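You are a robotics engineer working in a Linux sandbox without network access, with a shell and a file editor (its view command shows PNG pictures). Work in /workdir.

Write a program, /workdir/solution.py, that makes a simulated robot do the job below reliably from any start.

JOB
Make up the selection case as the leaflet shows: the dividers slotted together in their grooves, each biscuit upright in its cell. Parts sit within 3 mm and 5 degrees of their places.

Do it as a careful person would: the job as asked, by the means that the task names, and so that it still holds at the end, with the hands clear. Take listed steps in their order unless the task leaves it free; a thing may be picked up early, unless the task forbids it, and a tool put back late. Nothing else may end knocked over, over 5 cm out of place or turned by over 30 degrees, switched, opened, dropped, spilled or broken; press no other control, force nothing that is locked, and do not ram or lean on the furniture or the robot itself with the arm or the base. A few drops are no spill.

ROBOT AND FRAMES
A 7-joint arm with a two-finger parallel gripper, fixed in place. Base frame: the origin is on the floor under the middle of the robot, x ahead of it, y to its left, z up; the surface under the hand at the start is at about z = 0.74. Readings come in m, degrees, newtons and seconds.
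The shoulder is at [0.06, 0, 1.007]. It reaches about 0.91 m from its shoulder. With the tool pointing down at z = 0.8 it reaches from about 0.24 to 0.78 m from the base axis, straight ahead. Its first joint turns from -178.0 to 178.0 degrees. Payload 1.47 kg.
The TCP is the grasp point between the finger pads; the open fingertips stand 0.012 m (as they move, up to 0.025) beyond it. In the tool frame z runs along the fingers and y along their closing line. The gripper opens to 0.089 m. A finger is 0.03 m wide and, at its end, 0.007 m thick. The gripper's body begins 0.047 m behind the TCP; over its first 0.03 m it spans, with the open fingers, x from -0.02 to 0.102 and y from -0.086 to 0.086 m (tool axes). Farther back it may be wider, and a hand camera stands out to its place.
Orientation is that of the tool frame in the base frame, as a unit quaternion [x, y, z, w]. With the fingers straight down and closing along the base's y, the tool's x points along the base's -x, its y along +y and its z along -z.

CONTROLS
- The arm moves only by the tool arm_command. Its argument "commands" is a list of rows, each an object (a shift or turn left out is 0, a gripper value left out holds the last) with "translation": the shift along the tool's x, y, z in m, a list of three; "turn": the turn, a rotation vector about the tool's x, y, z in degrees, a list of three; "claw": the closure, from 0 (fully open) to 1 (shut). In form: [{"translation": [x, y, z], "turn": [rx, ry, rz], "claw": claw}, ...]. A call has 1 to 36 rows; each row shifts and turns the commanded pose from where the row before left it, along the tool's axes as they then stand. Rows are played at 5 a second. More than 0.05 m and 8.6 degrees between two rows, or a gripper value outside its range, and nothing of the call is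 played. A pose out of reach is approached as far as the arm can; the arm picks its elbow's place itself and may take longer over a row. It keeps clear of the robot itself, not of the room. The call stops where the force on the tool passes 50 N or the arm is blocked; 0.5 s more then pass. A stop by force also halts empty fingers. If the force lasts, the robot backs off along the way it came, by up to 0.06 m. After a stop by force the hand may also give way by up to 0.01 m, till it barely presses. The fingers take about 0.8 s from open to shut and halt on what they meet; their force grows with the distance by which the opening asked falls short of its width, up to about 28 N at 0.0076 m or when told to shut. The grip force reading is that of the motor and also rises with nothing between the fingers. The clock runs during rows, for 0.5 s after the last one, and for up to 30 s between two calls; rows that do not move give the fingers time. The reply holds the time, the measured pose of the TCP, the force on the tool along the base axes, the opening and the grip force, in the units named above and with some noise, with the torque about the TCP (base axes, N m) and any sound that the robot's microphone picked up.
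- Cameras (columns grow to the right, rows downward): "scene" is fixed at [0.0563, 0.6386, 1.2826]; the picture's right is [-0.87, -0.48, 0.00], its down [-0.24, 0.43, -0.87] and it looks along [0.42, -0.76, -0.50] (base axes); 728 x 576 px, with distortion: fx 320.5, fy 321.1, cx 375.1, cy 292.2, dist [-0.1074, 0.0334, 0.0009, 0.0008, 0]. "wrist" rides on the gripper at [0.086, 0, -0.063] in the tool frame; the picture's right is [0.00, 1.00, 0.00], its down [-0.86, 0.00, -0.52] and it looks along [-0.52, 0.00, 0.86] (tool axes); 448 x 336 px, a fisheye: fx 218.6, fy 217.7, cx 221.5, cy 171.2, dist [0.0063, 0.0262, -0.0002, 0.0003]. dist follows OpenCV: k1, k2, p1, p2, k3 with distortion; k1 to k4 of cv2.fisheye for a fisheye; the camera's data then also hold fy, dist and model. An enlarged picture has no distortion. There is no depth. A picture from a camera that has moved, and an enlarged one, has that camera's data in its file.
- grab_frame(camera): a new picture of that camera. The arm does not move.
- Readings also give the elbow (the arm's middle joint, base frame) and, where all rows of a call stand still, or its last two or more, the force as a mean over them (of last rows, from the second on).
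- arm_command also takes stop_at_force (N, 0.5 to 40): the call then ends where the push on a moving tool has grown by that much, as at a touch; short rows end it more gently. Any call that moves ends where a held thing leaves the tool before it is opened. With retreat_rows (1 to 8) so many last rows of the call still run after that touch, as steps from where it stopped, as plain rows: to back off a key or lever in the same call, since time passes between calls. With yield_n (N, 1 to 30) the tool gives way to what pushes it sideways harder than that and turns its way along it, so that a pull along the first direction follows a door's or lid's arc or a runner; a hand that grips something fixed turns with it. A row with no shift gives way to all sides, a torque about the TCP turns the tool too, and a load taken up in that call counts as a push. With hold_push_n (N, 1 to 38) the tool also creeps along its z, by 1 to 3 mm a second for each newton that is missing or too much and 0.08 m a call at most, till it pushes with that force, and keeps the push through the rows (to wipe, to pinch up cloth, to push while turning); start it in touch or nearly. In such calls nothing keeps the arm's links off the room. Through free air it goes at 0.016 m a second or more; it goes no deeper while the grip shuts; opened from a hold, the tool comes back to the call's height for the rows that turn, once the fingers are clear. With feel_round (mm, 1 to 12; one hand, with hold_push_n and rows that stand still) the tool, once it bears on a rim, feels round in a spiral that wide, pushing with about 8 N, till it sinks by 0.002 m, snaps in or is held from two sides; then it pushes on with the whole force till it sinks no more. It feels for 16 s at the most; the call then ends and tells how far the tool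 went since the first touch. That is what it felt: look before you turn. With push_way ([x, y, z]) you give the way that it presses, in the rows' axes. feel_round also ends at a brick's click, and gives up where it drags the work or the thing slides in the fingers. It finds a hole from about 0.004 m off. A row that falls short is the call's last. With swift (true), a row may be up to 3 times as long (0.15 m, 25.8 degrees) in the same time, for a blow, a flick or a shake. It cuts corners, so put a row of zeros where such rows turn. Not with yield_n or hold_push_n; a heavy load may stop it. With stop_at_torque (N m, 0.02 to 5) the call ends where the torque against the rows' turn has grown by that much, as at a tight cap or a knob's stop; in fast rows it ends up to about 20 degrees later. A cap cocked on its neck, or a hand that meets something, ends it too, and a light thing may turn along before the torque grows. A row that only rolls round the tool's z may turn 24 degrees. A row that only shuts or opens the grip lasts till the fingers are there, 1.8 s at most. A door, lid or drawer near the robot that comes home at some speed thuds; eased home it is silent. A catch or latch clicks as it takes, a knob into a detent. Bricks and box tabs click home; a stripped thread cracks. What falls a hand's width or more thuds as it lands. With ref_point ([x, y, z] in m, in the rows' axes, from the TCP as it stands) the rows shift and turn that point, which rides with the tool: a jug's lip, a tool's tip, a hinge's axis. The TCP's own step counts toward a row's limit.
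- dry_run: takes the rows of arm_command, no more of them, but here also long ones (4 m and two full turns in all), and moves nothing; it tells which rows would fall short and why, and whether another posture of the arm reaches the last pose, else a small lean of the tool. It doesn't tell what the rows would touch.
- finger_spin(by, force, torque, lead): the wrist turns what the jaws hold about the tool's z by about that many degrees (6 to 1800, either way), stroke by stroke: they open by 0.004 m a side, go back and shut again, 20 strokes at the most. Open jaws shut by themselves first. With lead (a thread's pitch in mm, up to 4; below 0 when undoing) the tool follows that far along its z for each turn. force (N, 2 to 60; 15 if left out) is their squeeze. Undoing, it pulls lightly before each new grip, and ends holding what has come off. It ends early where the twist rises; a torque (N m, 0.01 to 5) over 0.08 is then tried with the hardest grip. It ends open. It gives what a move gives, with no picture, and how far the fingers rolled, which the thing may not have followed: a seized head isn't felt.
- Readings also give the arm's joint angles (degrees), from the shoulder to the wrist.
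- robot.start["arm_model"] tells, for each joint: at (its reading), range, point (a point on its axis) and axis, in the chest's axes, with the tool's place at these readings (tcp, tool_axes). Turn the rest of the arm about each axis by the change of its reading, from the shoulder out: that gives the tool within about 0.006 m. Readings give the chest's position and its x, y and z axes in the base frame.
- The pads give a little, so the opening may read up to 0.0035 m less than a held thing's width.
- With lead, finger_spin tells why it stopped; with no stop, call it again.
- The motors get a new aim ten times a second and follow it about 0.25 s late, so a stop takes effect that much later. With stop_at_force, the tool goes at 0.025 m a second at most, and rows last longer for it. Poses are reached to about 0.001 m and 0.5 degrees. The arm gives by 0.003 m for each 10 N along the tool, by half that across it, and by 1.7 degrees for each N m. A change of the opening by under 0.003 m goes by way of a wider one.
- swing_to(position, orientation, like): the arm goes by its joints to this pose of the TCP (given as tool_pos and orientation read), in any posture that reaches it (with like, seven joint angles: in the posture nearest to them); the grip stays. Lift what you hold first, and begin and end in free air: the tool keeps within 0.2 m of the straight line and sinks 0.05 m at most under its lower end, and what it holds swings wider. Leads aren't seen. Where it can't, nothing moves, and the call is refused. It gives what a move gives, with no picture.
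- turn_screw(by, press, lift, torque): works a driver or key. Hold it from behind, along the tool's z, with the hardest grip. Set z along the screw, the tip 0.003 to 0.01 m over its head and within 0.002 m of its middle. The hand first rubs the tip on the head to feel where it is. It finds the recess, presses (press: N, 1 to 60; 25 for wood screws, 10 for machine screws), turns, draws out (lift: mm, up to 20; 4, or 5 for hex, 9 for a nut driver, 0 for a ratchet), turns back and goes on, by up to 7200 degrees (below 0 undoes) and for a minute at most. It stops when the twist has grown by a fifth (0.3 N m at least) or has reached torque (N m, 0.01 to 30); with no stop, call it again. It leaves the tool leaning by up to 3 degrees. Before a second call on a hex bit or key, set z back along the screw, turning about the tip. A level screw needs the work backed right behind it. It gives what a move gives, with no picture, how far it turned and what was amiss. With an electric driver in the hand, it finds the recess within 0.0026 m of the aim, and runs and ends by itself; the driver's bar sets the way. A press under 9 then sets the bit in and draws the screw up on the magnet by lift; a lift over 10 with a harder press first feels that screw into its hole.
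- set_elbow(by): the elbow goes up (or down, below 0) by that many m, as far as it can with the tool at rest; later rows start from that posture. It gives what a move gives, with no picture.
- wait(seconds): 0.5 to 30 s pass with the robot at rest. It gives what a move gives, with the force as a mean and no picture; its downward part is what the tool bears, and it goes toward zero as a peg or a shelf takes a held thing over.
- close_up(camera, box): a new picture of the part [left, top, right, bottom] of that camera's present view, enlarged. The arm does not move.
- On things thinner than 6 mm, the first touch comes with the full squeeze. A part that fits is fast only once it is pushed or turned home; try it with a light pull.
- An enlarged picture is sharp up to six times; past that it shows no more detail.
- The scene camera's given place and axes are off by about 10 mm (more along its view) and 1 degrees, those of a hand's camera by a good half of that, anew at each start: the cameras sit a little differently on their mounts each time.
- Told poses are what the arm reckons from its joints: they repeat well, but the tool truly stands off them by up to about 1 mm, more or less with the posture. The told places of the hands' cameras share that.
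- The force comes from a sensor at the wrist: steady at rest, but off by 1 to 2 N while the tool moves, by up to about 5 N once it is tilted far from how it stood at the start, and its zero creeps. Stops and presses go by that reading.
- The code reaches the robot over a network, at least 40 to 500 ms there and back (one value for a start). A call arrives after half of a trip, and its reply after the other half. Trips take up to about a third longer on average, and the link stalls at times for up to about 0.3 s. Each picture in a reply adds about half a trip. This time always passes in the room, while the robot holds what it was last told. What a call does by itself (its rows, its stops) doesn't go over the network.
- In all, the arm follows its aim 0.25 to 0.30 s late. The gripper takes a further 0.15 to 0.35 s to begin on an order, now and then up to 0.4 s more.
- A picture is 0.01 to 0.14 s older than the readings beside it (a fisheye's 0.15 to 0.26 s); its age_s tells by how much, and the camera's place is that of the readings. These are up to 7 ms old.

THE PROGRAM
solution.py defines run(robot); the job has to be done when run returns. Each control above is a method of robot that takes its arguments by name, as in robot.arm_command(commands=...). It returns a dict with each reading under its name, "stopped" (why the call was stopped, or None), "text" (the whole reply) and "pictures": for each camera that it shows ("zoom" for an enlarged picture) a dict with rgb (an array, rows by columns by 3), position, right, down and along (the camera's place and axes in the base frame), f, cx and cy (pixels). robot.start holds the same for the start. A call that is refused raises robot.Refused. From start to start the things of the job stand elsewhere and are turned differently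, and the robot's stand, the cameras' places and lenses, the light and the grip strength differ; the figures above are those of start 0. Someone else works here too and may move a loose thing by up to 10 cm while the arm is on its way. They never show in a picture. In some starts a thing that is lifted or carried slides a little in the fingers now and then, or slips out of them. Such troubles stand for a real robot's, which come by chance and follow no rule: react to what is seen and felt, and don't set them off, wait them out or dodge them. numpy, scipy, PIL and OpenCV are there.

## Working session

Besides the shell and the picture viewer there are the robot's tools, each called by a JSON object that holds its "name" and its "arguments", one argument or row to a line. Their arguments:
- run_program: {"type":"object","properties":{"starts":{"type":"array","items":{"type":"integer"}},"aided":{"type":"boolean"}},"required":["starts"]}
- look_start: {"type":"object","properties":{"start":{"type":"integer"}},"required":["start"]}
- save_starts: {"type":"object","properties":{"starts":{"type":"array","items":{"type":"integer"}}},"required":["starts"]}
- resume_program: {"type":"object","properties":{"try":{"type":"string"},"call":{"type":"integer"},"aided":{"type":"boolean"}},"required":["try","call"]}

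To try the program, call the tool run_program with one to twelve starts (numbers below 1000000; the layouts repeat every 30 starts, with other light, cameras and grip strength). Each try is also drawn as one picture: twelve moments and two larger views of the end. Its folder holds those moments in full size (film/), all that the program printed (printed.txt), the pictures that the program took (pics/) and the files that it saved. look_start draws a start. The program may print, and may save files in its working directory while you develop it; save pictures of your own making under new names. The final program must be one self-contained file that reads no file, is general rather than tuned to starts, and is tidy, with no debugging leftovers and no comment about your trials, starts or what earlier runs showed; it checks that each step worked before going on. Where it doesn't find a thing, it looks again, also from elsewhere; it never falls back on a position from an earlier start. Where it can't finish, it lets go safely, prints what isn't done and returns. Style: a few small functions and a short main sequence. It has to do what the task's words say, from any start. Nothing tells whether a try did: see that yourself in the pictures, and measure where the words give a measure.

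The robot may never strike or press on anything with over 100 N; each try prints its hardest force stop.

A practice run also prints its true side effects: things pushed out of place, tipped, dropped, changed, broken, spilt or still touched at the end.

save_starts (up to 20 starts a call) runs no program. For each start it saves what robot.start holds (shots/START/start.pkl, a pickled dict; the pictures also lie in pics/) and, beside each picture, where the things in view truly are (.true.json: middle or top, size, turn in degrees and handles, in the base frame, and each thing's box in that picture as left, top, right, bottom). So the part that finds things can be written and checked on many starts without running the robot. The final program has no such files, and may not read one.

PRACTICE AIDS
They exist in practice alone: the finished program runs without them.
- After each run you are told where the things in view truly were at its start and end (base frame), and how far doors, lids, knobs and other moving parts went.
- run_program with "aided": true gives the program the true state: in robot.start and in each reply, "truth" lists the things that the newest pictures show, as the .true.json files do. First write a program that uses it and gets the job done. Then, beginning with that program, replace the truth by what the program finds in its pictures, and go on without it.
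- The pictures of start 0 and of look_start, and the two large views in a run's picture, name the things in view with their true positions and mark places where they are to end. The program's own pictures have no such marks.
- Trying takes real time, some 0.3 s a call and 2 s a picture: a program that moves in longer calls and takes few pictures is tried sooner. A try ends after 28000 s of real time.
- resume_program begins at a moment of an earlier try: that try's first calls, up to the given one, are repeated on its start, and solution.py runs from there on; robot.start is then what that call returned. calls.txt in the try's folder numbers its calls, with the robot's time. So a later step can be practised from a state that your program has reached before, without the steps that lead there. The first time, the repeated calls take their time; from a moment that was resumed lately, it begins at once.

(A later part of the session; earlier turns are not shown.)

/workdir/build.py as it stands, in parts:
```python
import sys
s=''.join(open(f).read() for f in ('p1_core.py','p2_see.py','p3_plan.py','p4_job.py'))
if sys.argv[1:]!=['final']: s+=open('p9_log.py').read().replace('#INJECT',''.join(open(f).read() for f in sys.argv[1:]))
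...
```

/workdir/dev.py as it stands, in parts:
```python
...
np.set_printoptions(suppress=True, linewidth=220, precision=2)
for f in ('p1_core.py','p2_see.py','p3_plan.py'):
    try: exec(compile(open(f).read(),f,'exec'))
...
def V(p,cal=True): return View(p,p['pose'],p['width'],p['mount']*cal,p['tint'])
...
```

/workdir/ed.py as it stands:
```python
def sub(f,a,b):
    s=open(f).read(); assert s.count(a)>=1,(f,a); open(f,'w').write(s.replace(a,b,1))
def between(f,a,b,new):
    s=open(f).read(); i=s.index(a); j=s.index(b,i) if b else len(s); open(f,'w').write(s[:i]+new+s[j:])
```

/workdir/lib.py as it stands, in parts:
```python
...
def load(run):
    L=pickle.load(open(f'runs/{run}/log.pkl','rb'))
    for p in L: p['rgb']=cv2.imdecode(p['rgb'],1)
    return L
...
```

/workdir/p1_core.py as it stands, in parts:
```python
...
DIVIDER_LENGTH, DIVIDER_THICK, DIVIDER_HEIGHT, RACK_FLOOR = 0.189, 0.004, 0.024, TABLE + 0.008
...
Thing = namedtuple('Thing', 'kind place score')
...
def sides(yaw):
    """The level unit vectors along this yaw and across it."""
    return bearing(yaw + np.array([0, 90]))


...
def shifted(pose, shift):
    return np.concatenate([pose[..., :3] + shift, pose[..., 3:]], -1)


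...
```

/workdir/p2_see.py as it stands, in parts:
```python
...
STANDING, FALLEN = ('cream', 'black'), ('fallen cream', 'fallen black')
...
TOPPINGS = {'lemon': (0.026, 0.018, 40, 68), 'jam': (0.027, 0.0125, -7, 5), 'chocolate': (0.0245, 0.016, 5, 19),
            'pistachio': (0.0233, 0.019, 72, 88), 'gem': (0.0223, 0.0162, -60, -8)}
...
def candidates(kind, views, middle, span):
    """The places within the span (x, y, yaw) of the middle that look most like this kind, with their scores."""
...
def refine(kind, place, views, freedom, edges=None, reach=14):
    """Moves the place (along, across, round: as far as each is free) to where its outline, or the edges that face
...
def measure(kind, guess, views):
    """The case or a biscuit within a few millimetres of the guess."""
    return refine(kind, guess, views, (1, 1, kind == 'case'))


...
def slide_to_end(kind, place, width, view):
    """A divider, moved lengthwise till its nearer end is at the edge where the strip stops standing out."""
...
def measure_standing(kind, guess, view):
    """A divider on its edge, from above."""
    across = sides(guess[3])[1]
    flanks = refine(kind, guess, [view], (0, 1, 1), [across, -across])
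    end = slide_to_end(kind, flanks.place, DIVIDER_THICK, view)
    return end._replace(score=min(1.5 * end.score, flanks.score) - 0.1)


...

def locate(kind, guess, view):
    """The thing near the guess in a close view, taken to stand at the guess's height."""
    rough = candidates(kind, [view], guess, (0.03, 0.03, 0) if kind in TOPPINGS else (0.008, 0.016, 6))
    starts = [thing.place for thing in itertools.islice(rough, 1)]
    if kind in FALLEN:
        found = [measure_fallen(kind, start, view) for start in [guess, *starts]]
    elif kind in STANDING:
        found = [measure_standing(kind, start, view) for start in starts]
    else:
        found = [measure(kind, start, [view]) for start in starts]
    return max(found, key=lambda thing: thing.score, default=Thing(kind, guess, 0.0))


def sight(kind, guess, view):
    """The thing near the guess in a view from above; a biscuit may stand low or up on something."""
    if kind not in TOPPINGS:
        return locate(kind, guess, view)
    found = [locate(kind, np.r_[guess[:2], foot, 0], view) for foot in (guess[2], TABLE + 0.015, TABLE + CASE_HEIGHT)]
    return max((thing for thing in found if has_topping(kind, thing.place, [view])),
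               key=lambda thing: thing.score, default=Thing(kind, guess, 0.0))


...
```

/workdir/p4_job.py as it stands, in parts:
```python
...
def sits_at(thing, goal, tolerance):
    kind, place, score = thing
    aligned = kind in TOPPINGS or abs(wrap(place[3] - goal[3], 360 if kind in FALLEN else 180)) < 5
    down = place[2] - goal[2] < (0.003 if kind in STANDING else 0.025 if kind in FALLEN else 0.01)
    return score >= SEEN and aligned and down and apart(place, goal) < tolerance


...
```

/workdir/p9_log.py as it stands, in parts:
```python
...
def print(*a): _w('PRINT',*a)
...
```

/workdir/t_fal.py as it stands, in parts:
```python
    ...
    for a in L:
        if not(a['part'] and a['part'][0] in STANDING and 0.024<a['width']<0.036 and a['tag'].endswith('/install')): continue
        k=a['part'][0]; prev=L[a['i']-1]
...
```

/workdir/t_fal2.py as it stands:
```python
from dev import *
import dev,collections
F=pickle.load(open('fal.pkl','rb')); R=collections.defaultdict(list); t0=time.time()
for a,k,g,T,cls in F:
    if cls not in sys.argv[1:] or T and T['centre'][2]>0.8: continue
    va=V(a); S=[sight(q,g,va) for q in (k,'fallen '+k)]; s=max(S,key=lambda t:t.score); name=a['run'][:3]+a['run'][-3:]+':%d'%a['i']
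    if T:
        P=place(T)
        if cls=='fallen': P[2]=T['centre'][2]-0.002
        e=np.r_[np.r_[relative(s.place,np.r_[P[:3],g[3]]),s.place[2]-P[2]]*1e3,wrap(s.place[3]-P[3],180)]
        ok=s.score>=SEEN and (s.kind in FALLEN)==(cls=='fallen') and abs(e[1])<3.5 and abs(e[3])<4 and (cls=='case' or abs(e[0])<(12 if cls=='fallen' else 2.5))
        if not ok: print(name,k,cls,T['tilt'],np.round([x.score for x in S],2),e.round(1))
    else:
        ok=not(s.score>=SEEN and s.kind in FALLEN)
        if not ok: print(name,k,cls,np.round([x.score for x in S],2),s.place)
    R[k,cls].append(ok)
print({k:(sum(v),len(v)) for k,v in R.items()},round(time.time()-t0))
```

```bash
cd /workdir && sed -i "s/D=logs(.*); out/D=logs('015','018','020','022','023','024','026','027'); out/" t_fal.py && python3 t_fal.py && cat > t_x.py <<'E'
from dev import *
import collections
F=pickle.load(open('fal.pkl','rb')); R=collections.defaultdict(list)
def comp(k,g,va):
    for r in candidates(k,[va],g,(0.008,0.016,6)):
        across=sides(g[3])[1]; fl=refine(k,r.place,[va],(0,1,1),[across,-across]); e=slide_to_end(k,fl.place,DIVIDER_THICK,va)
        return r.score,fl.score,e.score
    return 0,0,0
for a,k,g,T,cls in F:
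    name=a['run'][:3]+a['run'][-3:]+':%d'%a['i']; va=V(a)
    R[k,cls].append((*comp(k,g,va),name))
    if cls=='case':
        for s in (-1,1): R[k,'beside'].append((*comp(k,shifted(g,s*0.031*sides(g[3])[1]),va),name))
for key in sorted(R):
    v=sorted(R[key],key=lambda x:min(x[1],1.5*x[2]),reverse=key[1] not in('case','rack'))
    print(*key,len(v),*['(%.2f %.2f %.2f %s)'%x for x in v[:7]])
E
python3 t_x.py
```

```text
Counter({('black', 'none'): 180, ('cream', 'fallen'): 112, ('cream', 'case'): 70, ('cream', 'rack'): 63, ('black', 'rack'): 52, ('black', 'fallen'): 44, ('black', 'case'): 27, ('cream', 'none'): 18})
black beside 54 (0.23 0.62 0.80 018t60:130) (0.12 0.20 0.80 022t62:47) (0.14 0.16 0.79 018t62:67) (0.11 0.12 0.83 015t60:34) (0.00 0.00 0.00 015t34:36) (0.00 0.00 0.00 015t34:36) (0.00 0.00 0.00 015t43:22)
black case 27 (0.20 0.42 0.79 015t49:28) (0.55 0.42 0.82 018t60:130) (0.20 0.43 0.81 018t61:69) (0.26 0.43 0.80 015t60:34) (0.19 0.45 0.81 018t61:49) (0.23 0.45 0.79 022t66:104) (0.32 0.45 0.82 022t66:68)
black fallen 44 (0.37 0.42 0.76 018t67:66) (0.33 0.34 0.67 018t61:46) (0.24 0.28 0.35 018t64:112) (0.32 0.28 0.70 018t61:66) (0.12 0.23 0.22 022t68:98) (0.25 0.17 0.67 015t34:180) (0.27 0.17 0.65 015t34:97)
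black none 180 (0.48 0.57 0.81 018t60:93) (0.15 0.43 0.60 018t63:67) (0.23 0.42 0.44 018t63:74) (0.42 0.42 0.44 018t62:125) (0.28 0.41 0.49 018t64:126) (0.41 0.41 0.78 022t60:100) (0.31 0.41 0.42 022t62:57)
black rack 52 (0.41 0.50 0.00 022t66:88) (0.25 0.38 0.63 022t62:41) (0.40 0.40 0.81 022t64:60) (0.48 0.41 0.77 018t62:63) (0.42 0.41 0.83 018t67:46) (0.60 0.42 0.78 022t62:43) (0.43 0.42 0.70 022t66:60)
cream beside 140 (0.22 0.48 0.74 015t31:20) (0.11 0.07 0.50 022t62:32) (0.13 0.06 0.65 015t45:108) (0.11 0.06 0.64 015t45:26) (0.11 0.06 0.55 018t62:54) (0.11 0.05 0.51 022t62:32) (0.12 0.05 0.48 015t49:10)
cream case 70 (0.37 0.35 0.00 018t64:27) (0.36 0.26 0.00 022t60:13) (0.16 0.01 0.48 015t31:20) (0.18 0.27 0.46 018t63:26) (0.20 0.29 0.44 018t63:40) (0.21 0.30 0.32 022t66:13) (0.14 0.31 0.40 018t63:19)
cream fallen 112 (0.29 0.19 0.49 022t65:61) (0.21 0.15 0.60 018t64:36) (0.29 0.15 0.49 015t31:43) (0.27 0.15 0.55 018t64:39) (0.31 0.15 0.61 018t62:48) (0.35 0.14 0.51 022t65:29) (0.23 0.14 0.66 022t64:32)
cream none 18 (0.18 0.06 0.16 022t65:54) (0.16 0.05 0.14 022t65:46) (0.20 0.06 0.04 022t65:63) (0.20 0.04 0.50 022t64:28) (0.15 0.03 0.46 022t65:62) (0.18 0.01 0.53 018t63:27) (0.14 0.00 0.06 018t65:49)
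cream rack 63 (0.00 0.00 0.00 018t67:13) (0.38 0.39 0.46 020t70:13) (0.37 0.42 0.26 015t45:44) (0.30 0.40 0.37 022t66:15) (0.39 0.42 0.41 020t70:19) (0.44 0.43 0.52 022t65:19) (0.42 0.43 0.40 015t34:20)
```

```bash
cd /workdir && python3 - <<'E'
from ed import *
sub('p2_see.py','''    """A divider on its edge, from above."""''','''    """A divider on its edge, from above. Shadows can pass for a black one, so it has to show more clearly."""''')
sub('p2_see.py','''flanks.score) - 0.1)''','''flanks.score) - 0.1 * (kind == 'black'))''')
between('p2_see.py','def locate(','def sight(','''def locate(kind, guess, view):
    """The thing near the guess in a close view, taken to stand at the guess's height."""
    rough = candidates(kind, [view], guess, (0.03, 0.03, 0) if kind in TOPPINGS else (0.008, 0.016, 6))
    starts = [thing.place for thing in itertools.islice(rough, 1)]
    if kind in TOPPINGS:
        return measure(kind, starts[0], [view]) if starts else Thing(kind, guess, 0.0)
    measure_divider = measure_fallen if kind in FALLEN else measure_standing
    return max((measure_divider(kind, start, view) for start in [guess, *starts]), key=lambda thing: thing.score)


''')
sub('p4_job.py','(0.003 if kind in STANDING','(0.004 if kind in STANDING')
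sub('t_fal.py',"a['tag'].endswith('/install')","a['tag'].endswith(('/install','/approach'))")
sub('t_fal.py',",'027'","")
E
python3 t_fal.py; python3 t_fal2.py fallen none rack case
```

```text
Counter({('black', 'none'): 193, ('cream', 'case'): 128, ('cream', 'rack'): 123, ('cream', 'fallen'): 112, ('black', 'rack'): 108, ('black', 'case'): 83, ('black', 'fallen'): 46, ('cream', 'none'): 18})
015t31:20 cream case 0 [ 0.01 -0.1 ] [-8.5 27.2  2.  -0.2]
018t64:27 cream case 12 [ 0.   -0.58] [ 4.  -0.6  2.  -0.1]
018t65:58 cream fallen 61 [ 0.08 -0.08] [  1.2   9.4 -16.    0. ]
018t67:13 cream rack 0 [-0.01  0.01] [-24.5  25.6  27.   -0.9]
022t60:13 cream case 12 [ 0.   -0.84] [ 1.9 -0.1  2.  -0.5]
022t62:41 black rack 1 [ 0.33 -0.2 ] [  3.    1.5 -21.   -0. ]
022t62:87 black fallen 77 [-0.06 -0.26] [-1.  12.6 -4.  -3. ]
022t65:51 cream fallen 90 [0.13 0.14] [ 0.3 -0.5  2.   0.5]
022t65:52 cream fallen 90 [ 0.14 -0.1 ] [  1.    9.9 -22.    0.3]
022t65:61 cream fallen 90 [ 0.19 -0.1 ] [  1.4  10.  -22.    0.2]
022t66:60 black rack 0 [ 0.32 -0.42] [ -8.  -19.7   0.   -9.6]
022t66:64 black rack 0 [ 0.36 -0.05] [  3.4  -0.6 -22.    0.3]
022t66:88 black rack 0 [-0.1 -0.1] [ 7.1 -1.  -9.   0.5]
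022t66:100 black rack 0 [ 0.33 -0.21] [  2.6  -1.4 -22.    0.2]
026128:18 cream case 9 [ 0.15 -0.2 ] [2.5 2.1 8.  1. ]
{('cream', 'rack'): (np.int64(122), 123), ('cream', 'case'): (np.int64(124), 128), ('cream', 'fallen'): (np.int64(102), 106), ('black', 'rack'): (np.int64(103), 108), ('black', 'case'): (83, 83), ('black', 'fallen'): (np.int64(44), 45), ('black', 'none'): (193, 193), ('cream', 'none'): (18, 18)} 132
```

```bash
cd /workdir && ls && wc -l p1_core.py p2_see.py p3_plan.py p4_job.py && cat build.py && cat p1_core.py
```

```text
acc.pkl
acc2.pkl
aided.py
bad.pkl
base.py
bis.pkl
build.py
col.pkl
col2.pkl
data.py
dev.py
div.pkl
ed.py
fal.pkl
fish.pkl
g2.py
geo.py
inj_bis.py
inj_div.py
inj_drag.py
inj_drop.py
inj_elbow.py
inj_probe.py
inj_tumble.py
inj_turn.py
lay.pkl
lib.py
mont.py
mounts.pkl
off.pkl
old
p1_core.py
p2_see.py
p3_plan.py
p4_job.py
p9_log.py
pics
rep.py
runs
scoop_test.py
shots
solution.py
start0
surv_015.pkl
surv_018.pkl
sv.pkl
t_acc.py
t_acc2.py
t_bias.py
t_bias2.py
t_bias3.py
t_bias4.py
t_bias5.py
t_bis.py
t_bis2.py
t_cal.py
t_col.py
t_col2.py
t_det.py
t_det2.py
t_det3.py
t_det4.py
t_det5.py
t_div.py
t_div2.py
t_div3.py
t_face.py
t_fal.py
t_fal2.py
t_fal3.py
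t_fing.py
t_fit.py
t_fit2.py
t_im.py
t_list.py
t_none.py
t_notch.py
t_plan.py
t_prof.py
t_sc.py
t_surv.py
t_surv2.py
t_tri.py
t_tum.py
t_v.py
t_x.py
tab.py
tr.py
  140 p1_core.py
  322 p2_see.py
  328 p3_plan.py
  303 p4_job.py
 1093 total
import sys
s=''.join(open(f).read() for f in ('p1_core.py','p2_see.py','p3_plan.py','p4_job.py'))
if sys.argv[1:]!=['final']: s+=open('p9_log.py').read().replace('#INJECT',''.join(open(f).read() for f in sys.argv[1:]))
open('solution.py','w').write(s); compile(s,'solution.py','exec'); print(s.count('\n'),'lines')
"""Makes up the selection case: two cream dividers, two black ones across them, then nine biscuits.

A hand pose is (x, y, z, heading, lean, roll): the TCP, the bearing of the camera's side of the hand, the
tilt of the fingers toward that bearing and their tilt across it. The place of a thing is (x, y, z, yaw),
with z at its foot. Lengths are in metres, angles in degrees.
"""
import contextlib
import itertools
from collections import namedtuple

import cv2
import numpy as np
from scipy import ndimage
from scipy.optimize import least_squares
from scipy.spatial.transform import Rotation

TABLE = 0.74
CASE_HALF, CASE_HEIGHT, CASE_FLOOR, PITCH = 0.1, 0.03, TABLE + 0.006, 0.062
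DIVIDER_LENGTH, DIVIDER_THICK, DIVIDER_HEIGHT, RACK_FLOOR = 0.189, 0.004, 0.024, TABLE + 0.008
LEAFLET_HALF, LEAFLET_HEIGHT, LEAFLET_SLANT = 0.21, 0.265, 27
BISCUIT_RADIUS, BISCUIT_HEIGHT = 0.0205, 0.027
BENCH_MIDDLE, BENCH_SPAN = np.array([0.6, 0.1, TABLE, 0.0]), (0.38, 0.54, 0)
OPEN, TRAVEL_HEIGHT, FORBIDDEN, SEEN = 0.089, 0.825, 1000, 0.16
SHOULDER, CAMERA_ON_HAND = np.array([0.06, 0.0, 1.007]), np.array([0.086, 0.0, -0.063])
REST, EASY_JOINTS = np.array([0.5, -0.1, 1.02, 90, 0, 0]), [-12, 0, 0, 105, 0, 70, -102]
FINGERS_DOWN = np.diag([1.0, -1.0, -1.0])
Z = np.array([0.0, 0.0, 1.0])

# The leaflet's steps. Places are in cells from the middle of the case, along its labelled wall and across it.
Part = namedtuple('Part', 'kind along across turn foot', defaults=[0, CASE_FLOOR])
PARTS = [Part('cream', 0, 0.5), Part('cream', 0, -0.5), Part('black', 0.5, 0, 90), Part('black', -0.5, 0, 90),
         Part('lemon', 0, 0), Part('jam', -1, 0), Part('jam', 1, 0), Part('chocolate', 0, 1), Part('chocolate', 0, -1),
         Part('pistachio', -1, 1), Part('pistachio', 1, -1), Part('gem', 1, 1), Part('gem', -1, -1)]
CASE_WALLS = [(0, 1.55, 0), (0, -1.55, 0), (1.55, 0, 90), (-1.55, 0, 90)]
Thing = namedtuple('Thing', 'kind place score')


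class Trouble(Exception):
    """A step did not go as it should."""


class OutOfReach(Trouble):
    """No pose of the hand gets to a place."""


class EmptyHanded(Trouble):
    """The fingers shut on nothing."""


class Missing(Trouble):
    """A part is nowhere to be seen."""


# ---------------------------------------------------------------- geometry

def wrap(angle, period=360):
    return (angle + period / 2) % period - period / 2


def bearing(angle):
    """The level unit vector at this angle from the base's x."""
    angle = np.radians(angle)
    return np.stack([np.cos(angle), np.sin(angle), np.zeros_like(angle)], -1)


def apart(a, b):
    return np.hypot(a[..., 0] - b[..., 0], a[..., 1] - b[..., 1])


def sides(yaw):
    """The level unit vectors along this yaw and across it."""
    return bearing(yaw + np.array([0, 90]))


def relative(points, place):
    """The points' level offsets from the place, along its yaw and across it."""
    return (points[..., :3] - place[:3]) @ sides(place[3]).T


def grid(*ranges):
    return np.stack(np.meshgrid(*ranges, indexing='ij'), -1).astype(float)


def axes(pose):
    """The tool's axes, as columns, for one hand pose or many."""
    angles = np.asarray(pose)[..., [3, 5, 4]] * [1, 1, -1]
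    return Rotation.from_euler('ZXY', angles, degrees=True).as_matrix() @ FINGERS_DOWN


def shifted(pose, shift):
    return np.concatenate([pose[..., :3] + shift, pose[..., 3:]], -1)


def fingertip(opening):
    """How far the fingertips stand beyond the TCP; they swing on links."""
    return np.sqrt(0.055 ** 2 - (opening / 2 - 0.009) ** 2) - 0.03


# ---------------------------------------------------------------- pictures

class View:
    """A picture of the wrist camera, read at points of the room."""

    def __init__(self, picture, pose, opening, mount, tint):
        self.picture, self.pose, self.opening = picture, pose, opening
        self.rgb = np.minimum(picture['rgb'] / tint, 255 / tint.max()).astype(np.float32)
        self.remount(mount)

    def remount(self, mount):
        """Corrects the told camera by a shift and a turn in its own axes."""
        told = np.stack([self.picture[key] for key in ('right', 'down', 'along')], 1)
        self.eye = self.pose[:3] + axes(self.pose) @ CAMERA_ON_HAND + told @ mount[:3]
        self.axes = told @ Rotation.from_rotvec(mount[3:]).as_matrix()

    def pixels(self, points):
        rays = (points - self.eye) @ self.axes
        off_axis = np.hypot(rays[..., :1], rays[..., 1:2]) + 1e-12
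        angle = np.arctan2(off_axis, rays[..., 2:])
        flat = rays[..., :2] / off_axis * angle * np.polyval([*self.picture['dist'][::-1], 1], angle ** 2)
        return flat * [self.picture['f'], self.picture['fy']] + [self.picture['cx'], self.picture['cy']]

    def colours(self, points):
        where = np.moveaxis(self.pixels(points), -1, 0)[::-1]
        return np.stack([ndimage.map_coordinates(self.rgb[..., k], where, order=1, mode='nearest')
                         for k in range(3)], -1)

    def shows(self, points):
        """Which of the points are in the picture and not behind the hand."""
        half = np.array(self.rgb.shape[1::-1]) / 2
        offset = self.pixels(points) - half
        shown = (np.abs(offset) < half - 3).all(-1) & (np.linalg.norm(offset, axis=-1) < 1.04 * half[0])
        tool = axes(self.pose)
        eye, rays = (self.eye - self.pose[:3]) @ tool, (points - self.eye) @ tool
        slope = rays / np.maximum(-rays[..., :1], 1e-6)
        shown &= eye[2] + slope[..., 2] * (eye[0] - 0.04) > -0.044
        for face in (0.016, 0.008, 0.0, -0.008, -0.016):
            hit = eye + slope * (eye[0] - face)
            up, out = fingertip(self.opening) - hit[..., 2], np.abs(hit[..., 1]) - self.opening / 2
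            shown &= (up < -0.003) | (out < -0.003) | (out > np.interp(up, [0, 0.03, 0.06], [0.01, 0.02, 0.06]))
        return shown
```

```bash
cd /workdir && cat p4_job.py
```

```text
# ---------------------------------------------------------------- handling

# The hand poses in which a thing can be taken, the fingers' opening as they come, squeeze and leave, and the widest
# opening that they can show with nothing but that thing between them.
Hold = namedtuple('Hold', 'poses wide shut free widest', defaults=[0.046])
BY_FACES, BY_EDGES = (0.026, 0.0, 0.02, 0.0065), (0.033, 0.02, 0.033, 0.0265)


def hold_for(bench, thing):
    kind, place, _ = thing
    foot, lengthwise = place[:3], place[3] + np.array([0, 180])
    if kind in STANDING:
        return Hold(reaching(foot + 0.018 * Z, 0.014, lengthwise, range(0, 36, 5), (0, -3, 3)), *BY_FACES)
    if kind in FALLEN:
        return Hold(reaching(foot - 0.004 * Z, 0.0247, lengthwise, range(0, 36, 5)), *BY_EDGES)
    if bench.over_case(place) and foot[2] < CASE_FLOOR + 0.01:
        inward = -np.clip(wrap(relative(place, bench.case), PITCH), -0.0025, 0.0025) @ sides(bench.case[3])
        tips, headings = np.r_[foot[:2], CASE_FLOOR + 0.0185] + inward, bench.case[3] + np.arange(0, 360, 90)
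        return Hold(reaching(tips, 0.0237, headings, range(0, 21, 5)), 0.0425, 0.032, 0.0425)
    if kind in TUMBLED:
        return Hold(reaching(foot + 0.015 * Z, 0.016, lengthwise, (-15, 20, 40, 60)), 0.064, 0.033, 0.054)
    headings = range(-150, 151, 10)
    return Hold(np.r_[reaching(foot + 0.0155 * Z, 0.0237, headings, range(0, 21, 5)),
                      reaching(foot + 0.0175 * Z, 0.018, headings, range(25, 71, 5))], 0.054, 0.034, 0.0425)


def landings(thing, grasp, goal):
    """The hand poses that bring a thing, taken with this grasp, onto the goal."""
    kind, place, _ = thing
    if kind in FALLEN:
        turns = np.array([180 * (abs(wrap(grasp[3] - place[3])) > 90)])
    else:
        turns = np.arange(0, 360, 180 if kind in STANDING else 90)
    held = (grasp[:3] - place[:3]) @ sides(grasp[3])[0], grasp[2] - place[2] - 0.012
    turned = grid(wrap(goal[3] + turns), [grasp[4]], (0, -3, 3) if kind in STANDING else [0]).reshape(-1, 3)
    offsets = Rotation.from_euler('ZX', turned[:, ::2], degrees=True).apply([held[0], 0, held[1]])
    return np.c_[goal[:3] + 0.012 * Z + offsets, turned]


def plan_grasp(bench, thing, part):
    """The grasp that suits both the taking and the placing."""
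    hold, goal = hold_for(bench, thing), bench.goal(bench.corner(thing.kind) if thing.kind in FALLEN else part)
    ends = np.concatenate([landings(thing, grasp, goal) for grasp in hold.poses])
    placing = bench.effort(ends, hold.free, goal).reshape(len(hold.poses), -1).min(1)
    return bench.choose(hold.poses, hold.wide, thing.place, np.minimum(placing, 100))


def approach(arm, bench, guess, part, sidestep):
    """Confirms and measures a thing from two sides. Gives it, with the hand near its grasp, or else None."""
    def look_at(thing, which):
        pose = viewpoints(plan_grasp(bench, thing, part), part.kind)[which]
        return bench.look_from(shifted(pose, sidestep * bearing(pose[3]) + abs(sidestep) * Z))

    arm.grip(hold_for(bench, guess).wide)
    above = look_at(guess, 0)
    cup = next(cups(guess.kind, [above], guess.place, (0.05, 0.05)), None) if guess.kind in TUMBLED else None
    kinds = [kind for kind in SEARCHES if kind.endswith(part.kind)]
    thing = max((sight(kind, guess.place, above) for kind in kinds), key=lambda thing: thing.score)
    if thing.score >= SEEN and thing.kind in FALLEN:
        return thing
    if thing.score < SEEN or bench.is_fixture(thing):
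        return cup
    aside = look_at(thing, 1)
    if bench.over_case(thing.place):
        bench.track_case([above, aside])
    thing = triangulate(thing, above, aside)
    return thing if thing.score >= SEEN and flank_fits(thing, aside) else cup


def guesses(bench, kind):
    """Where a thing of this kind may be: first as last known, then as fresh looks round the table suggest."""
    for shift, count in ((None, 1), (0.0, 4), (0.075, 6), (-0.075, 8)):
        if shift is not None:
            bench.survey(shift)
        yield from filter(None, (bench.take_guess(kind) for _ in range(count)))


def find(arm, bench, part):
    """Goes to a thing of the part's kind. Glare or shadow can hide it, so a likely place gets several looks."""
    for guess in guesses(bench, part.kind):
        for sidestep in (0, 0.03, -0.03) if guess.score > 0.35 else [0]:
            with contextlib.suppress(OutOfReach):
                thing = approach(arm, bench, guess, part, sidestep)
                if thing:
                    return thing
    raise Missing('it is not to be found within reach')


def sits_at(thing, goal, tolerance):
    kind, place, score = thing
    aligned = kind in TOPPINGS or abs(wrap(place[3] - goal[3], 360 if kind in FALLEN else 180)) < 5
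    down = place[2] - goal[2] < (0.004 if kind in STANDING else 0.025 if kind in FALLEN else 0.01)
    return score >= SEEN and aligned and down and apart(place, goal) < tolerance


def release(arm, opening):
    arm.grip(opening)
    arm.move(backed(arm.pose, 0.022), hover(arm.pose), step=0.02)


def pick(arm, bench, hold, grasps, leeway=0.01):
    """Tries the grasps in turn, each to within the leeway of its depth, and lifts. Gives the pose that took hold."""
    for grasp in grasps:
        bench.travel(hover(grasp))
        arm.grip(hold.wide)
        arm.settle(backed(grasp, 0.012 + leeway))
        short = arm.lower(grasp, force=4)
        if short < leeway:
            if short > 0.0015:
                arm.move(shifted(arm.pose, 0.0005 * Z))
            arm.grip(hold.shut)
        if arm.holding and arm.opening < hold.widest:
            arm.taken_from = arm.pose, hold.wide
            arm.move(shifted(arm.pose, 0.025 * Z), step=0.01)
            return arm.taken_from[0]
        release(arm, hold.wide)
    raise EmptyHanded('the fingers did not get hold of it')


def set_down(arm, bench, pose, opening):
    bench.travel(hover(pose))
    arm.lower(shifted(pose, -0.006 * Z))
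    release(arm, opening)


def put_aside(arm, bench, thing, grasp):
    """Sets a held biscuit down where it is easy to take; a tumbled one gets a quarter turn on the way."""
    if thing.kind in TUMBLED:
        grasp = reaching(thing.place[:3] + 0.012 * Z, 0.016, [0], [62])[0]
    spot = bench.free_spot(thing.place, grasp)
    set_down(arm, bench, shifted(grasp, spot[:3] - thing.place[:3]), 0.054)
    return Thing(thing.kind, spot, 1.0)


def carry(arm, bench, part, thing, grasp, opening):
    """Brings the held thing over its goal, and gives its landing pose once the case is seen to be there."""
    def landing():
        return bench.choose(landings(thing, grasp, bench.goal(part)), opening, bench.goal(part))

    for attempt in range(5):
        views = [bench.look_from(pose) for pose in viewpoints(landing(), 'case')]
        if not arm.holding:
            raise Trouble('it slipped out of the fingers')
        if bench.track_case(views):
            return landing()
        if attempt % 2:
            bench.survey()
    raise Trouble('the case cannot be measured')


def slot_in(arm, landing):
    """Pushes a divider home; where it catches, it is tried a little farther along."""
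    for nudge in (0, 0.0015, -0.0015, 0.003, -0.003):
        aim = shifted(landing, nudge * bearing(landing[3]) - 0.002 * Z)
        arm.settle(shifted(aim, 0.038 * Z))
        height = arm.lower(aim, force=5)
        for _ in range(2):
            if height > 0.006:
                height = arm.lower(aim, force=6)
        if height < 0.01:
            return
    raise Trouble('the divider does not go into its grooves')


def stand_in(arm, landing):
    """Lowers a thing in the case, as deep as the fingers fit between the walls."""
    tips = landing[2] + fingertip(arm.opening) * axes(landing)[2, 2] - CASE_FLOOR
    aim = shifted(landing, max(0.018 - tips, 0) * Z)
    arm.settle(shifted(aim, 0.03 * Z))
    if arm.lower(aim) > 0.009 and arm.lower(aim) > 0.009:
        raise Trouble('something is in its way in the case')
    if apart(arm.pose, aim) > 0.0004:
        arm.move(np.r_[aim[:2], arm.pose[2:]])


def drag_clear(arm, bench, grasp):
    """Feels which side of a fallen divider is blocked, and draws it the other way with the fingertips on its face."""
    def feel(shift):
        bench.travel(hover(shifted(grasp, shift)))
        return arm.lower(shifted(grasp, shift - 0.02 * Z))

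    arm.grip(0.0)
    away = min(np.outer([0.02, -0.02], sides(grasp[3])[1]), key=feel)
    feel(0 * Z)
    pressed = shifted(arm.pose, -0.003 * Z)
    arm.move(pressed, shifted(pressed, 0.8 * away), step=0.003, stop_at_force=12)
    arm.move(hover(arm.pose))


def rescue(arm, bench, thing):
    """Lays or stands a dropped divider across a corner of the case. Gives it as it should then be."""
    hold, rest = hold_for(bench, thing), bench.corner(thing.kind)
    middle = plan_grasp(bench, thing, rest)
    aside, deeper = [0.05, 0.0035] @ sides(middle[3]), -0.015 * Z * (thing.kind in FALLEN)
    try:
        grasp = pick(arm, bench, hold, [middle, shifted(middle, deeper + aside), shifted(middle, deeper - aside)],
                     leeway=0.035)
    except EmptyHanded:
        if thing.kind in FALLEN:
            drag_clear(arm, bench, middle)
        raise
    arm.move(hover(arm.pose))
    set_down(arm, bench, carry(arm, bench, rest, thing, grasp, hold.free), hold.free)
    return Thing(thing.kind, bench.goal(rest), 1.0)


def bring(arm, bench, part, thing):
    """Takes the thing to the part's place, or to a halt on the way there. Gives it as it should then stand."""
    astray = thing.kind in FALLEN or thing.kind in STANDING and thing.place[2] > RACK_FLOOR + 0.004
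    if astray and not sits_at(thing, bench.goal(bench.corner(thing.kind)), 0.005):
        return rescue(arm, bench, thing)
    if thing.kind in FALLEN:
        hold = Hold(scoops(thing.place), *BY_FACES)
        grasp = pick(arm, bench, hold, [bench.choose(hold.poses, hold.wide, thing.place)], leeway=0.02)
        thing = Thing(part.kind, shifted(grasp[:4], -0.032 * Z), thing.score)
    else:
        hold = hold_for(bench, thing)
        grasp = pick(arm, bench, hold, [plan_grasp(bench, thing, part)])
    if thing.kind in TUMBLED or thing.kind in TOPPINGS and grasp[4] > 22:  # such a lean does not fit into a cell
        return put_aside(arm, bench, thing, grasp)
    landing = carry(arm, bench, part, thing, grasp, hold.free)
    (slot_in if part.kind in STANDING else stand_in)(arm, landing)
    release(arm, hold.free)
    return Thing(part.kind, bench.goal(part), 1.0)


def free_hand(arm, bench):
    """Puts back what a failed step left in the hand."""
    bench.ease_arm()
    if arm.holding:
        set_down(arm, bench, *arm.taken_from)


def title(part):
    return f'{part.kind} {"divider" if part.kind in STANDING else "biscuit"} for place {part.along, part.across}'


def install(arm, bench, part):
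    """Fetches the part and puts it in the case, till it is seen to sit in its place; tells whether it does."""
    for attempt in range(15):
        try:
            free_hand(arm, bench)
            thing = find(arm, bench, part)
            tolerance = 0.02 if part.kind in STANDING else 0.002 if attempt < 5 else 0.0025
            if thing.kind == part.kind and sits_at(thing, bench.goal(part), tolerance):
                bench.done.append(part)
                return True
            moved = bring(arm, bench, part, thing)
            bench.loose.append(moved)
        except Trouble as trouble:
            print(f'{title(part)}: {trouble}')
            if isinstance(trouble, Missing):
                break
            bench.loose = []
    return False


# ---------------------------------------------------------------- the job

def get_ready(arm, bench):
    arm.unwind()
    for shift in (0.0, 0.0, 0.06):
        with contextlib.suppress(Trouble):
            return bench.tune_camera(shift)
    raise Trouble('the case cannot be made out')


def fill_case(arm, bench):
    for part in PARTS:
        if part not in bench.done and not install(arm, bench, part) and part.kind in STANDING:
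            raise Trouble('the biscuits cannot go in without the dividers')


def look_over(arm, bench):
    """Checks the filled case, and sees again to each biscuit that no longer seems to sit in its place."""
    free_hand(arm, bench)
    arm.grip(OPEN)
    views = bench.case_views()
    if not bench.track_case(views):
        bench.survey()
    for part in [part for part in bench.done if part.kind in TOPPINGS
                 and not sits_at(measure(part.kind, bench.goal(part), views), bench.goal(part), 0.0022)]:
        bench.done.remove(part)
        bench.loose.append(Thing(part.kind, bench.goal(part), 1.0))
        install(arm, bench, part)


def run(robot):
    arm = Arm(robot)
    bench = Bench(arm)
    try:
        get_ready(arm, bench)
        fill_case(arm, bench)
        look_over(arm, bench)
    except (Trouble, robot.Refused) as trouble:
        print(f'Stopped: {trouble}')
    with contextlib.suppress(Trouble, robot.Refused):
        free_hand(arm, bench)
        bench.travel(REST)
    left = [title(part) for part in PARTS if part not in bench.done]
    print('Not done: ' + ', '.join(left) if left else 'The selection case is made up.')
```

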